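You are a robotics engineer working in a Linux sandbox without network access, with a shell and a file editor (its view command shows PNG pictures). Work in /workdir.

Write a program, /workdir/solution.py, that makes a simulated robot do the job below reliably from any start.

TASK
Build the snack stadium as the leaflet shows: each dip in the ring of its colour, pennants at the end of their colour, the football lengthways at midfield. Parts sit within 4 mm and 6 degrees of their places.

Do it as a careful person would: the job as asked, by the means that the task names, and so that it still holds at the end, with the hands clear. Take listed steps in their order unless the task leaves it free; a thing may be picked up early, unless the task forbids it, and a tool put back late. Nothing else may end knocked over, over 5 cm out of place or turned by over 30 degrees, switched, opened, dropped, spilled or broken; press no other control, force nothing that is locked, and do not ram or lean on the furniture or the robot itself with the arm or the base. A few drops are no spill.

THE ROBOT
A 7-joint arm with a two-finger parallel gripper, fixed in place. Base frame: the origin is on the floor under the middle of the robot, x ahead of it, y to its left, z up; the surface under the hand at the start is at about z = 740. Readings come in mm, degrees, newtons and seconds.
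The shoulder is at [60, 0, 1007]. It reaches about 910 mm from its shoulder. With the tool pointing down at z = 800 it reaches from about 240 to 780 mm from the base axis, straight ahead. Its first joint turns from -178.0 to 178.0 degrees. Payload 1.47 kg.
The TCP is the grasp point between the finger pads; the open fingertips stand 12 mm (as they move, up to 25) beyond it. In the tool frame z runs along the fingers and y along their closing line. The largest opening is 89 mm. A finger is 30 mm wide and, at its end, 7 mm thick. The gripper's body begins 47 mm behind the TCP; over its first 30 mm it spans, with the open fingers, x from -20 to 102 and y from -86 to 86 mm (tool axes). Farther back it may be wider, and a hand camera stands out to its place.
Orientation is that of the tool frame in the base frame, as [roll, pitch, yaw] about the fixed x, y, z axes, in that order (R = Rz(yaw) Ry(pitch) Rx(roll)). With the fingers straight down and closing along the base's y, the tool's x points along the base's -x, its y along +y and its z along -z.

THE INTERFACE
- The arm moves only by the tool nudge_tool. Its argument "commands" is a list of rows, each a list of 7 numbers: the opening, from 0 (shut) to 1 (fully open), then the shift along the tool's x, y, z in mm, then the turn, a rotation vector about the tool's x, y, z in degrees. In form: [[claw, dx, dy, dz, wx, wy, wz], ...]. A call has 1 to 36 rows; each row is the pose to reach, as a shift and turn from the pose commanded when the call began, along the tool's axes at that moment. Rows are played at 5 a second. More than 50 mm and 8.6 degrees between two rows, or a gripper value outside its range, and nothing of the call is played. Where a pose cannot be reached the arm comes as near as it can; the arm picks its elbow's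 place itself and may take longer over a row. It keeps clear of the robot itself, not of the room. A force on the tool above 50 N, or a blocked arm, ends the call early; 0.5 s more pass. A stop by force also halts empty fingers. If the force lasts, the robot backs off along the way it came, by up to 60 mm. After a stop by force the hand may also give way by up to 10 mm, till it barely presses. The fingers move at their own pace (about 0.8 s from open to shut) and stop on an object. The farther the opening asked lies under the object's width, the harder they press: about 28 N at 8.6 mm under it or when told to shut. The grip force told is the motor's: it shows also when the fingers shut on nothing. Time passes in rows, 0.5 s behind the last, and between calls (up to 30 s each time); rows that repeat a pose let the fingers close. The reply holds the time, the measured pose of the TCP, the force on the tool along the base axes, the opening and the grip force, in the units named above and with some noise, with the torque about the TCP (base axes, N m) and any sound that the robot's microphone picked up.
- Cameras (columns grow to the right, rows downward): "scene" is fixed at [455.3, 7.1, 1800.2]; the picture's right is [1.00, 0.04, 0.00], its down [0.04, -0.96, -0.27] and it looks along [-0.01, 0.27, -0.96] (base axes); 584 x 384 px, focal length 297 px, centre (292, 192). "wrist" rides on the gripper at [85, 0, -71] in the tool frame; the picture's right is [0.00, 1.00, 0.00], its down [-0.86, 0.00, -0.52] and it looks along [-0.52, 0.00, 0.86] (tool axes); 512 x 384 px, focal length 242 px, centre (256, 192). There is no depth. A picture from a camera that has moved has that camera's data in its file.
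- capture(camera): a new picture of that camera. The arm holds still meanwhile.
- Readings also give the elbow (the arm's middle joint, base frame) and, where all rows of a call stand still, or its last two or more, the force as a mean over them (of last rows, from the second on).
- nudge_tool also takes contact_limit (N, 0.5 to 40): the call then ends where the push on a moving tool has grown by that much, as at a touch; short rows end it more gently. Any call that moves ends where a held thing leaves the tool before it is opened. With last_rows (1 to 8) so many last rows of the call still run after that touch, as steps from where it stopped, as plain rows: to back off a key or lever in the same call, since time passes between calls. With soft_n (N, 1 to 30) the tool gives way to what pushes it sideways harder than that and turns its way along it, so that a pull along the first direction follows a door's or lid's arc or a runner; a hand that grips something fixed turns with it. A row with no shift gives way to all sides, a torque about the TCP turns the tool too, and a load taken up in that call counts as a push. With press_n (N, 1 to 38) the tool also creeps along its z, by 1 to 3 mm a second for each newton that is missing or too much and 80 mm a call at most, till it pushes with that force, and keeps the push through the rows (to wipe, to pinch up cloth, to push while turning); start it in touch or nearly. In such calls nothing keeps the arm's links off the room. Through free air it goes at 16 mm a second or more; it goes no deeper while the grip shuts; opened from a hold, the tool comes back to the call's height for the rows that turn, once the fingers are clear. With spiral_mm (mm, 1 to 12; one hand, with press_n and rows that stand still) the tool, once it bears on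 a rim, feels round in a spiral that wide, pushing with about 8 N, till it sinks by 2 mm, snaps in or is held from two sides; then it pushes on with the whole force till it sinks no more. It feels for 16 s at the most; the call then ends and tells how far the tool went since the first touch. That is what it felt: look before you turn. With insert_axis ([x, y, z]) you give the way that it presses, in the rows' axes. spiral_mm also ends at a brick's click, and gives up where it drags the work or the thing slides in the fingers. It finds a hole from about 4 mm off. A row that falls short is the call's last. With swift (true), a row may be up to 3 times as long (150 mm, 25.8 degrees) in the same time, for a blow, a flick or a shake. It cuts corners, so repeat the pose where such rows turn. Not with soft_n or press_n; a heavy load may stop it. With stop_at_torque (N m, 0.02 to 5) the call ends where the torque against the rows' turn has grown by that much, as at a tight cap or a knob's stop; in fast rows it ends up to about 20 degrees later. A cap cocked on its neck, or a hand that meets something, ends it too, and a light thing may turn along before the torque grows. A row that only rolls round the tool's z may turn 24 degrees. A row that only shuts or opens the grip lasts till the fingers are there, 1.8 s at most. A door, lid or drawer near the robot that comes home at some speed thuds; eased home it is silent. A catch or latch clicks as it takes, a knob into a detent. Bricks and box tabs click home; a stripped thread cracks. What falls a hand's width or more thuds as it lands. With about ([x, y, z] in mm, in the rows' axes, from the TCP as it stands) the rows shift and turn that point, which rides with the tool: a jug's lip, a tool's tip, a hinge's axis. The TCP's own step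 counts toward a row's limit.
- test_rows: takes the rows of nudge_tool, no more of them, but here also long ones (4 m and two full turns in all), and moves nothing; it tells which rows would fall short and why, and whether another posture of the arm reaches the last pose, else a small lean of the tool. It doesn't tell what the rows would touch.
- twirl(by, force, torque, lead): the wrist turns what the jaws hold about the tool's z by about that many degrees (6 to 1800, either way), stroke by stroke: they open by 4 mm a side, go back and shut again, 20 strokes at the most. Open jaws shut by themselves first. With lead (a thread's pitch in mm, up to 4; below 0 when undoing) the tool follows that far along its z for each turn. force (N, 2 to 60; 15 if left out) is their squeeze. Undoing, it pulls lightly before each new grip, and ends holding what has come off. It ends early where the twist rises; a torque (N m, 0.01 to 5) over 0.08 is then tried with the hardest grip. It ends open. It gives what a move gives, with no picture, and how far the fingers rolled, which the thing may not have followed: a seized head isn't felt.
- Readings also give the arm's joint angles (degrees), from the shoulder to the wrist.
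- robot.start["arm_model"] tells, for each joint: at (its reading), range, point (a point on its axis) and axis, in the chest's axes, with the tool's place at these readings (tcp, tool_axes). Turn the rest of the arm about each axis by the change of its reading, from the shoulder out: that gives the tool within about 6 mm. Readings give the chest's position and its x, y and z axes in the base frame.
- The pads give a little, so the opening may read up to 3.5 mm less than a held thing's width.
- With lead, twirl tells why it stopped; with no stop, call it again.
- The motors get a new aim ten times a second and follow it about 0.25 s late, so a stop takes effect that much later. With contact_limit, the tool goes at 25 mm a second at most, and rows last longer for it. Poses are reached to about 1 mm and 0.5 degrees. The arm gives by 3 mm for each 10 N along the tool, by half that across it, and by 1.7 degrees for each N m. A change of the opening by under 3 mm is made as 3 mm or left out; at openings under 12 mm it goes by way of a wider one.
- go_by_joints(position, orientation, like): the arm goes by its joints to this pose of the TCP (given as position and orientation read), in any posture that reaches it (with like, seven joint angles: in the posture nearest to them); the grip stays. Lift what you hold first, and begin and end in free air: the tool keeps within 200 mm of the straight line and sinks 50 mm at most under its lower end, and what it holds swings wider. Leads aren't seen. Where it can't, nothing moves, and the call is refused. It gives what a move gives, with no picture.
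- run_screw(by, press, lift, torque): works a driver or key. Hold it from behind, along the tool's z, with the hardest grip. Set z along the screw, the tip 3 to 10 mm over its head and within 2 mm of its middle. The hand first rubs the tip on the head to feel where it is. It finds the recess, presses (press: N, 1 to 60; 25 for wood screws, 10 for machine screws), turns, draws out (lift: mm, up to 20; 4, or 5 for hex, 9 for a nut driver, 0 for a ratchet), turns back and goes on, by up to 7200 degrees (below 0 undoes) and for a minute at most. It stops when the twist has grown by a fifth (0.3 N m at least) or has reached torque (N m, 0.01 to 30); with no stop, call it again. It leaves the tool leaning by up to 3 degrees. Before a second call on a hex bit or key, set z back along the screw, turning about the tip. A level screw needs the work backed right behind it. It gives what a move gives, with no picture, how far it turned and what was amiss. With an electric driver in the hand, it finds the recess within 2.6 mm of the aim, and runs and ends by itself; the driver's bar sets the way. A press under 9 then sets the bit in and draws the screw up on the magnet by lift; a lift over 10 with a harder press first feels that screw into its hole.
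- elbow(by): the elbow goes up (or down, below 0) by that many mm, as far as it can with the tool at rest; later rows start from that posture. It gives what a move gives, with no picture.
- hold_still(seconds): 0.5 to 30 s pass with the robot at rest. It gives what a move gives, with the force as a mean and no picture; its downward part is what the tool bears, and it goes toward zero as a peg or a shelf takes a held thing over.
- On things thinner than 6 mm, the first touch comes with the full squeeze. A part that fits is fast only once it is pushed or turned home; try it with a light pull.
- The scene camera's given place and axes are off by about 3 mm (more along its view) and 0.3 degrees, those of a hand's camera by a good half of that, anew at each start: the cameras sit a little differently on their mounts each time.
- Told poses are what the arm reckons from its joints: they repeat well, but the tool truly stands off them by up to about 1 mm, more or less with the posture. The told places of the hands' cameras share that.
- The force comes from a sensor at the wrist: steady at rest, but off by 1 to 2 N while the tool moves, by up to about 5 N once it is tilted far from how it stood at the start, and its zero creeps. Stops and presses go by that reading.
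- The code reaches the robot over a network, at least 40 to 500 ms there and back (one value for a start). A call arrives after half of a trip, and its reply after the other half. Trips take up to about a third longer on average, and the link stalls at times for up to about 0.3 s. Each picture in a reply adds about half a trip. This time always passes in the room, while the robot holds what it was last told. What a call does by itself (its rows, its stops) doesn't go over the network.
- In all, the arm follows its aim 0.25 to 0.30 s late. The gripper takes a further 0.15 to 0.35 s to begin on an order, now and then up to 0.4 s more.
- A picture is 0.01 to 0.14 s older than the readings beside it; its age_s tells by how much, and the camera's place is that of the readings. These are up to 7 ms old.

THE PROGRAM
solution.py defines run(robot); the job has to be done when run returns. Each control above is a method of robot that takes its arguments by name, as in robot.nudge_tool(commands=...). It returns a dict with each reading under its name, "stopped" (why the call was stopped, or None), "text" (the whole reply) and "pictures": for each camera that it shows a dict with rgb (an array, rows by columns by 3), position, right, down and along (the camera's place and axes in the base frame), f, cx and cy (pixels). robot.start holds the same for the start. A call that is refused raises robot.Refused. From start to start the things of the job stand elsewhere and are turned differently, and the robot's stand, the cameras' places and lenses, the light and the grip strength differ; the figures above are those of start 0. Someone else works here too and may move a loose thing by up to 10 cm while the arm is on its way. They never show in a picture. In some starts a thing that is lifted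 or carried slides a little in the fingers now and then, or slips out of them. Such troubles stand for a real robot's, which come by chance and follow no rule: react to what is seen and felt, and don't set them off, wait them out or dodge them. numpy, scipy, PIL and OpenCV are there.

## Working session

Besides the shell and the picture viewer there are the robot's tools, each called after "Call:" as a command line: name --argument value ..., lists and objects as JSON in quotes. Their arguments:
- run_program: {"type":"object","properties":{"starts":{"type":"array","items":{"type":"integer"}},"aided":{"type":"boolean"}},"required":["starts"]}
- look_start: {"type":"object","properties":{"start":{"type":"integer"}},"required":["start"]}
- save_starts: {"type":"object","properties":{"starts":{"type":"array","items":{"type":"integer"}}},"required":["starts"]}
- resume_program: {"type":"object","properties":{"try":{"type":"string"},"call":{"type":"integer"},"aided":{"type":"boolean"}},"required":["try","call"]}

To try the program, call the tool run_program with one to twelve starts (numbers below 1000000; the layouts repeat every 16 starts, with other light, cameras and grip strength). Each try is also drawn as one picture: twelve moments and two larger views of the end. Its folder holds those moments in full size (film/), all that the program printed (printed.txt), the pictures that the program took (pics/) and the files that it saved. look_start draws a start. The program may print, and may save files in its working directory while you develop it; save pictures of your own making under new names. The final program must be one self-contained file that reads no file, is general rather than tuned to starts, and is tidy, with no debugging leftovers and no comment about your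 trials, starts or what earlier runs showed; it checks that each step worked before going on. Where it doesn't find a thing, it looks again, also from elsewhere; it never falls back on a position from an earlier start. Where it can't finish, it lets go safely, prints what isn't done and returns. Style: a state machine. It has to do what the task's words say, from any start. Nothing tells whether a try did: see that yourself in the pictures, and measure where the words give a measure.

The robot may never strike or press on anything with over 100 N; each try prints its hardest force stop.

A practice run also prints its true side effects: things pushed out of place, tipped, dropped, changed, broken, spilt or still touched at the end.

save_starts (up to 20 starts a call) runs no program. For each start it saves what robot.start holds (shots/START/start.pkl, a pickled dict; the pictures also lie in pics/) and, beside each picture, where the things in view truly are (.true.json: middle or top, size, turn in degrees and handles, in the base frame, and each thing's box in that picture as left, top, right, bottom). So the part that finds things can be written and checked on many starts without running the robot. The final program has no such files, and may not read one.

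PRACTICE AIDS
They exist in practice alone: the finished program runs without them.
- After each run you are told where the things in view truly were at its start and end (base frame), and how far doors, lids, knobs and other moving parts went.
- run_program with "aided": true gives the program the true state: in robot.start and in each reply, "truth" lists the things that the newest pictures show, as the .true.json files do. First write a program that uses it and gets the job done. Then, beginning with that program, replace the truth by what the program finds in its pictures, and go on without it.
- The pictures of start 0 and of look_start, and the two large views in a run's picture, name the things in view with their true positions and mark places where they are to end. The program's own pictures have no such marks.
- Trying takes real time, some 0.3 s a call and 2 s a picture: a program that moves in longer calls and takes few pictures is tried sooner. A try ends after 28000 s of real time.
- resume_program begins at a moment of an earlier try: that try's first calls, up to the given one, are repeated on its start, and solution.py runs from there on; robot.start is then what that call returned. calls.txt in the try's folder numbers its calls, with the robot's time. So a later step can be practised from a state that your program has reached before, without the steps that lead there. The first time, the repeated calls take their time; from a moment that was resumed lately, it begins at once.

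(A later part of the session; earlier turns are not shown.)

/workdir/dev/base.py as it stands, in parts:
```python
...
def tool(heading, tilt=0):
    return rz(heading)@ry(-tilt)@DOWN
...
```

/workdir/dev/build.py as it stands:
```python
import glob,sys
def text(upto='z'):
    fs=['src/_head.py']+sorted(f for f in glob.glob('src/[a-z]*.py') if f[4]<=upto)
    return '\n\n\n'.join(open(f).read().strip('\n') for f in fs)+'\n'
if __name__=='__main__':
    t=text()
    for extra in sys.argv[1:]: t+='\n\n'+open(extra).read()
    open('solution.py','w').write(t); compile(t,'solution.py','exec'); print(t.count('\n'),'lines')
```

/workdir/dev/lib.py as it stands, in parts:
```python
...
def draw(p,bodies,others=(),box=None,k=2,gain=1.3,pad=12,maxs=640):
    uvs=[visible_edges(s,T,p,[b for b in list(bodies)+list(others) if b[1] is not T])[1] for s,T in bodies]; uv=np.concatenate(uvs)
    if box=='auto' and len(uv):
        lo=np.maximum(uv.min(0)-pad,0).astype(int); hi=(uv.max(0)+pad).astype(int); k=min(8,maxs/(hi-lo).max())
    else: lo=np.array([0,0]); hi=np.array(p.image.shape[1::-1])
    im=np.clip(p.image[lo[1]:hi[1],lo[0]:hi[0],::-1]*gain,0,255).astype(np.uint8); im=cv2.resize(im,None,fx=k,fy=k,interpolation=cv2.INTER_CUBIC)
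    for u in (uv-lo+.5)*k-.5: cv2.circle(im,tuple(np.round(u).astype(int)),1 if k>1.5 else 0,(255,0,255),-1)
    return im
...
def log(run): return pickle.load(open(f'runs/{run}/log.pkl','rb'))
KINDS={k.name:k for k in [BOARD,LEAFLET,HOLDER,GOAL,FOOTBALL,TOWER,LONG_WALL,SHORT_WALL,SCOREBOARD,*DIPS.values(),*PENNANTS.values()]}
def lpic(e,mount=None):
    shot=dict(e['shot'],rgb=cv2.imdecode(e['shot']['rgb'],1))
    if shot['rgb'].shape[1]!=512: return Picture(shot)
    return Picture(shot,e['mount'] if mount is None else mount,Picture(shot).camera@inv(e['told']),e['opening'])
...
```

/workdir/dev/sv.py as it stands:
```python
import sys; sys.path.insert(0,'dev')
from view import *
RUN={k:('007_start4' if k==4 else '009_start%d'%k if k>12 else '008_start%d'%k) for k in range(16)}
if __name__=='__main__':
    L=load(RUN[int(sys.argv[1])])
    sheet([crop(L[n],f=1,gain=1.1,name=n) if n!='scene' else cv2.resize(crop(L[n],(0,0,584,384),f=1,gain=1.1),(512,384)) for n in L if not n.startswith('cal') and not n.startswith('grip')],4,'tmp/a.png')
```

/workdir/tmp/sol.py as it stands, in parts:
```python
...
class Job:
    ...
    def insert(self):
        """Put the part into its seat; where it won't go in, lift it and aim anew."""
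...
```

View /workdir/tmp/o.png

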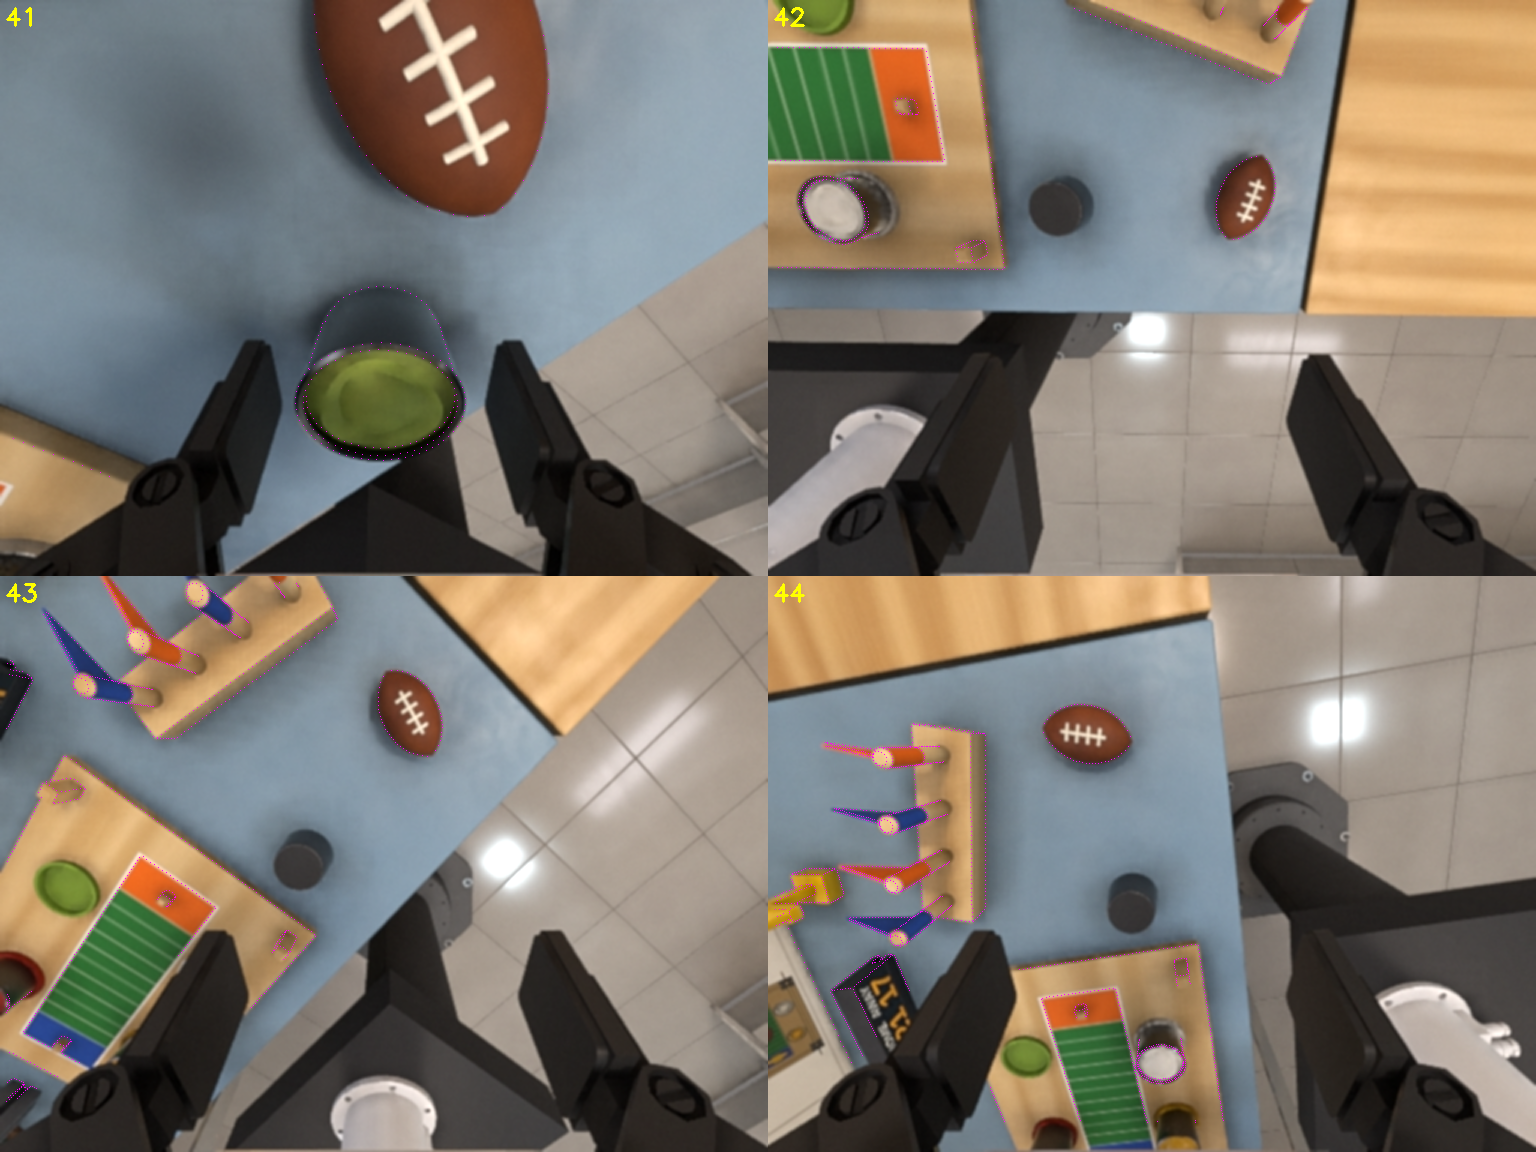

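```bash
cd /workdir; for r in 7 8; do echo == $r; grep -n -B16 -A3 "!! Interrupted in RELEASE" runs/021_start$r/debug.txt | sed -e 's/mean force: \[[^]]*\]\( | \)\?//' -e "s/joints allow a turn about the tool's z of: \[[^]]*\]\( | \)\?//" | cut -d' ' -f2- | grep -v " pic " | cut -c1-200 | head -60; done
```

```text
== 7
523.9 CARRY call 235
531.7 ALIGN call 236
531.7      held s0.68 n296 [-0.82 -0.44  0.82  0.11  0.42 -0.18] 
531.7      fit board s0.97 p0.93 n245 [ 0.53 -0.43  0.1   0.04  0.05 -0.04]
537.4      held s0.60 n296 [-0.89 -0.46  1.17  0.12  1.07 -0.23] 
537.4      fit board s0.98 p0.88 n131 [-0.36 -0.02  0.25 -0.03 -0.02  0.01]
537.4 INSERT call 240
539.8    c241 6  [ 0.1   0.12 33.51  0.02 -0.07  0.06] F[ 0.14 -0.33 -0.3 ] M[0.04 0.03 0.01] w36.0 g24 
544.4    c242 19 pr8so1 [ 0.14  0.08  2.21  0.02 -0.07 -0.04] F[ 0.97 -0.78  5.4 ] M[ 0.   -0.09  0.01] w36.0 g24 
546.8    c243 8 pr12so1 [ 0.48 -0.04  2.11  0.02 -0.27 -0.04] F[-0.27 -0.85 11.3 ] M[ 0.03  0.03 -0.09] w36.0 g24 
549.1    c244 8 pr20so1 [ 1.66  0.32  0.52  0.42 -0.97 -0.04] F[-0.39  0.3  20.4 ] M[-0.05  0.06 -0.  ] w36.0 g24 
549.1 RELEASE call 244
551.5    c245 4  z826.5 F[0.3, -0.3, 0.1] M[0.03, 0.04, 0.01] w56.4 g0 
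554.1    c246 9  z870.0 F[0.2, -0.3, 0.0] M[0.03, 0.03, 0.01] w56.4 g0 
554.1 !! Interrupted in RELEASE: the arm fell short
554.1 RECOVER call 246
557.3 CHOOSE call 248
557.3    the tower at (150, -110) on the board cost 0.8 grip 0.7 pick 0.1 place 0.1 open 56/56 at [ 0.  0. 73.] pick [ -7. 363. 826.  17.   0.  -1.] place [ 28. 365. 826. -18.   0.   0.] cpu 0.8
--
781.4      fit tower s0.00 p0.00 n0 [ 0. -0.  0.  0.  0.  0.]
785.3      held s0.50 n82 [ 0.34 -0.09  0.89  0.02 -0.46 -0.24] SLID [-7.11 -0.32  8.81  0.05 -0.08 -0.07]
785.3      fit board s0.89 p0.68 n199 [ 0.23 -0.55  0.45 -0.    0.04  0.17]
785.3      fit tower s0.83 p0.81 n148 [ 0.4   0.17  0.05 -0.04  0.04  0.1 ]
785.3      fit tower s0.92 p0.87 n13 [ 0.03 -0.04  0.02  0.    0.    0.04]
785.3 INSERT call 352
787.8    c353 6  [-0.75 -0.12 82.43  0.15  2.59 -0.06] F[-0.29 -0.46 -0.8 ] M[ 0.07 -0.04  0.03] w6.0 g23 
792.2    c354 18 co8 [-0.38 -0.29 74.03  0.15  2.59 -0.06] F[-0.27 -0.36 -0.6 ] M[ 0.06 -0.04  0.03] w6.0 g23 
798.9    c355 30 co8 [ 0.05 -0.31 70.49 -0.05  0.19  0.09] F[-0.15 -0.28 -0.6 ] M[ 0.05 -0.02  0.03] w6.0 g24 
806.1    c356 32 pr8so1 [ 4.81 -0.1  39.72  0.31 -8.01  0.02] F[-3.19 -0.24  3.6 ] M[ 0.06 -0.28  0.06] w6.0 g23 
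811.1    c357 21 pr12so1 [ 3.14 -0.19 27.82  0.41 -8.01  0.05] F[ 1.17 -0.31 11.5 ] M[ 0.06 -0.18  0.05] w6.0 g23 
815.3    c358 17 pr20so1 [ 2.72 -0.48 27.63  0.12 -7.91 -0.05] F[ 0.11  0.59 19.9 ] M[ 0.08 -0.19  0.05] w6.0 g23 
815.3 RELEASE call 358
818.2    c359 4  z853.2 F[0.3, -0.2, -0.1] M[0.03, 0.05, 0.04] w26.0 g0 
820.8    c360 9  z899.4 F[0.3, -0.1, -0.3] M[0.02, 0.05, 0.04] w26.0 g0 
820.8 !! Interrupted in RELEASE: the arm fell short
820.8 RECOVER call 360
823.8 CHOOSE call 362
823.8    the short wall at (-150, 0) on the board cost 7.5 grip 2.0 pick 0.2 place 5.4 open 26/26 at [11.89 -0.   61.59] pick [ 44. 712. 809. -42.   0. -15.] place [ 12. 646. 813.  89.  -0. -15.] cpu 
--
850.9      fit tower s0.00 p0.00 n0 [-0.  0.  0. -0.  0.  0.]
854.7      held s0.74 n86 [-0.11 -0.04  0.22  0.01  0.21 -0.05] 
854.7      fit board s1.00 p0.73 n206 [-0.06 -0.05  0.48 -0.1   0.09 -0.02]
854.7      fit tower s0.80 p0.85 n135 [ 0.   -0.39 -0.05  0.03 -0.01  0.25]
854.7      fit tower s1.00 p0.88 n11 [-0.26  0.11 -0.03 -0.01 -0.04  0.09]
854.7 INSERT call 378
856.9    c379 5  [-0.56 -0.84 82.33 -0.04  2.65 -0.21] F[-0.35 -0.24 -0.7 ] M[ 0.04 -0.06  0.02] w6.0 g23 
861.2    c380 18 co8 [-0.91  0.04 74.63 -0.05  2.65  0.19] F[-0.35 -0.24 -0.8 ] M[ 0.05 -0.06  0.02] w6.0 g24 
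868.0    c381 30 co8 [ 0.52  0.22 69.9   0.04 -0.15 -0.09] F[-0.29 -0.46 -0.9 ] M[ 0.05 -0.07  0.04] w6.0 g24 
875.2    c382 32 pr8so1 [ 3.3  -0.   38.39 -0.09 -7.15 -0.02] F[-2.69 -0.33  3.21] M[ 0.05 -0.36  0.03] w6.0 g23 
880.2    c383 21 pr12so1 [ 2.39 -0.45 36.8  -0.36 -6.75 -0.02] F[-0.44 -0.93 11.  ] M[ 0.05 -0.29  0.03] w6.0 g23 
885.0    c384 20 pr20so1 [ 1.91 -0.39 36.61 -0.08 -6.55  0.08] F[-0.07 -0.68 19.9 ] M[ 0.03 -0.29  0.06] w6.0 g23 
885.0 RELEASE call 384
887.8    c385 4  z856.5 F[0.3, -0.3, -0.5] M[0.06, 0.05, 0.03] w26.0 g0 
890.4    c386 9  z900.5 F[0.4, -0.3, -0.4] M[0.06, 0.07, 0.04] w26.0 g0 
890.4 !! Interrupted in RELEASE: the arm fell short
890.4 RECOVER call 386
893.4 CHOOSE call 388
893.4    the short wall at (-150, 0) on the board cost 11.7 grip 2.0 pick 1.4 place 5.4 open 26/26 at [11.89 -0.   61.59] pick [  9. 647. 848. -89.   0.  -8.] place [ 12. 647. 814.  89.   0. -15.] cpu
== 8
590.6      fit tower s0.00 p0.00 n0 [ 0. -0.  0.  0.  0. -0.]
594.3      held s0.98 n84 [ 0.35 -0.21 -0.87 -0.01 -0.25 -0.02] 
594.3      fit board s0.99 p0.65 n236 [-0.23  0.22 -0.06  0.02  0.01  0.  ]
594.3      fit tower s0.94 p0.44 n103 [-0.09 -0.03  0.01 -0.02 -0.01  0.15]
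594.3      fit tower s0.00 p0.00 n0 [ 0.  0.  0.  0. -0.  0.]
594.3 INSERT call 282
596.4    c283 5  [-0.84 -0.13 82.57 -0.33  2.09  0.12] F[-0.08 -0.07 -0.3 ] M[ 0.01 -0.   -0.01] w6.1 g27 
600.7    c284 18 co8 [-0.71  0.4  75.78  0.23  1.49  0.24] F[-0.89  0.42  2.8 ] M[ 0.01 -0.39  0.03] w6.1 g27 
607.4    c285 30 co8 [ 0.94  0.61 70.6   0.32 -0.51 -0.12] F[-0.91  0.13  1.6 ] M[ 0.01 -0.23  0.02] w6.1 g27 
614.5    c286 32 pr8so1 [ 4.56  0.31 37.91  0.32 -5.01  0.2 ] F[-0.9   0.27  2.7 ] M[-0.02 -0.4  -0.02] w6.1 g27 
619.5    c287 21 pr12so1 [ 4.35  0.41 36.91 -0.04 -4.91  0.13] F[ 0.91 -0.12 12.  ] M[ 0.03 -0.36 -0.03] w6.1 g27 
624.2    c288 20 pr20so1 [ 3.74  0.42 36.84 -0.04 -4.41  0.13] F[ 0.58 -0.8  17.6 ] M[ 0.03 -0.36  0.01] w6.1 g27 
624.2 RELEASE call 288
626.9    c289 4  z843.0 F[0.2, -0.1, 0.0] M[0.0, 0.03, -0.01] w26.0 g0 
629.9    c290 11  z907.8 F[0.3, 0.0, 0.0] M[0.0, 0.04, 0.0] w26.0 g0 
629.9 !! Interrupted in RELEASE: the arm fell short
629.9 RECOVER call 290
632.7 CHOOSE call 292
632.7    the long wall at (0, 110) on the board cost 2.0 grip 0.3 pick 0.3 place 1.3 open 26/26 at [ 7.5  -0.   53.13] pick [ 53. 326. 843.  86.  -0. -26.] place [ 51. 546. 805.  87.   0. -22.] cpu 2.
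```

```bash
cd /workdir; awk '$1>=770 && $1<=786 || $1>=828 && $1<=856 || $1>893 && $1<915' runs/021_start7/debug.txt | grep -E "pic|held|wall" | cut -c1-150; echo; awk '$1>=565 && $1<=595 || $1>632 && $1<650' runs/021_start8/debug.txt | grep -E "pic|held|wall"| cut -c1-170
```

```text
 770.1    pic 101 call 345
 770.1      fit short wall s0.87 p0.61 n121 [ 0.12  0.04 -0.09 -0.    0.    0.25]
 781.4    pic 102 call 349
 781.4      held s0.63 n80 [ 0.53 -0.19  0.92  0.03 -1.07 -0.27] 
 785.3    pic 103 call 352
 785.3      held s0.50 n82 [ 0.34 -0.09  0.89  0.02 -0.46 -0.24] SLID [-7.11 -0.32  8.81  0.05 -0.08 -0.07]
 830.9    pic 104 call 365
 830.9      fit short wall s0.99 p0.94 n170 [ 0.42  0.11  0.19 -0.01  0.   -0.07]
 835.6    pic 105 call 368
 835.6      fit short wall s0.99 p0.91 n171 [ 0.06  0.13 -0.11 -0.   -0.   -0.01]
 839.9    pic 106 call 371
 839.9      fit short wall s0.84 p0.65 n121 [-0.04  0.1  -0.04  0.    0.   -0.19]
 850.9    pic 107 call 375
 850.9      held s0.54 n82 [-0.29 -0.15  0.22  0.03 -0.66 -0.23] SLID [ 0.11 -0.22  5.85  0.04 -1.91 -0.25]
 854.7    pic 108 call 378
 854.7      held s0.74 n86 [-0.11 -0.04  0.22  0.01  0.21 -0.05] 
 893.4    the short wall at (-150, 0) on the board cost 11.7 grip 2.0 pick 1.4 place 5.4 open 26/26 at [11.89 -0.   61.59] pick [  9. 647. 848. -89.  
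 904.7    pic 109 call 392
 904.7      fit short wall s0.74 p0.86 n155 [ -3.73  -0.16 -40.79   0.07   6.63  -0.6 ]
 904.7    the short wall at (150, 0) on the board cost 11.8 grip 1.3 pick 2.2 place 5.4 open 20/26 at [11.89 -0.   57.59] pick [ 12. 347. 838.  88.   

 570.2    pic 82 call 269
 570.2      fit long wall s0.92 p0.73 n229 [ 0.13 -1.99 -0.04 -0.    0.   -0.09]
 574.7    pic 83 call 272
 574.7      fit long wall s0.95 p0.86 n176 [ 0.09 -0.51 -0.05  0.    0.    0.16]
 579.3    pic 84 call 275
 579.3      fit long wall s0.99 p0.63 n113 [-0.    0.42 -0.06 -0.    0.01 -0.04]
 590.6    pic 85 call 279
 590.6      held s0.96 n84 [ 0.25 -0.2  -0.64 -0.01 -0.27 -0.01] 
 594.3    pic 86 call 282
 594.3      held s0.98 n84 [ 0.35 -0.21 -0.87 -0.01 -0.25 -0.02] 
 632.7    the long wall at (0, 110) on the board cost 2.0 grip 0.3 pick 0.3 place 1.3 open 26/26 at [ 7.5  -0.   53.13] pick [ 53. 326. 843.  86.  -0. -26.] place [ 51. 5
 637.1    pic 87 call 295
 637.1      fit long wall s0.62 p0.84 n198 [ -3.1    0.63 -40.46  -0.01   4.39  -0.61]
 641.3    pic 88 call 298
 641.3      fit long wall s0.52 p0.69 n180 [ 0.   -0.64 -0.04  0.    0.    0.16]
 646.3    pic 89 call 301
 646.3      fit long wall s0.66 p0.25 n112 [ 7.   -7.33 -0.04 -0.    0.   -0.39]
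 646.3    the long wall at (0, 110) on the board cost 3.5 grip 0.3 pick 0.4 place 1.3 open 26/26 at [ 7.5  -0.   53.13] pick [ 52. 333. 802. -94.  -0. -22.] place [ 52. 5
```

```bash
cd /workdir; cat > tmp/v2.py <<'E'
import sys; sys.path.insert(0,'dev')
from lib import *
# v2.py x0 y0 x1 y1 k run i j run i ...   (crops; '+' suffix draws overlay)
x0,y0,x1,y1,k=map(int,sys.argv[1:6]); ims=[]
for a in sys.argv[6:]:
    if '_' in a: run=a; L=log(run); continue
    e=L[int(a.rstrip('+'))]; p=lpic(e); b=[(KINDS[n].shape,p.tool@e['held'] if e['held'] is not None and j==e['cur'] else T) for j,(n,T,_) in enumerate(e['things']) if T is not None]
    im=draw(p,b,k=k) if a.endswith('+') else cv2.resize(np.clip(p.image[...,::-1]*1.3,0,255).astype(np.uint8),None,fx=k,fy=k,interpolation=cv2.INTER_CUBIC)
    im=im[y0*k:y1*k,x0*k:x1*k].copy(); cv2.putText(im,a,(5,25),0,.8,(0,255,255),2); ims.append(im)
n=max(1,1600//ims[0].shape[1])
while len(ims)>n and len(ims)%n: ims.append(ims[0]*0)
cv2.imwrite('tmp/o.png',np.vstack([np.hstack(ims[i:i+n]) for i in range(0,len(ims),n)]))
E
rm tmp/o.png; python tmp/v2.py 216 0 296 200 3 021_start7 101+ 102+ 103+ 106+ 107+ 108+ 021_start8 82+ 83+ 84+ 85+ 86+ 87
```

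```text
(no output)
```

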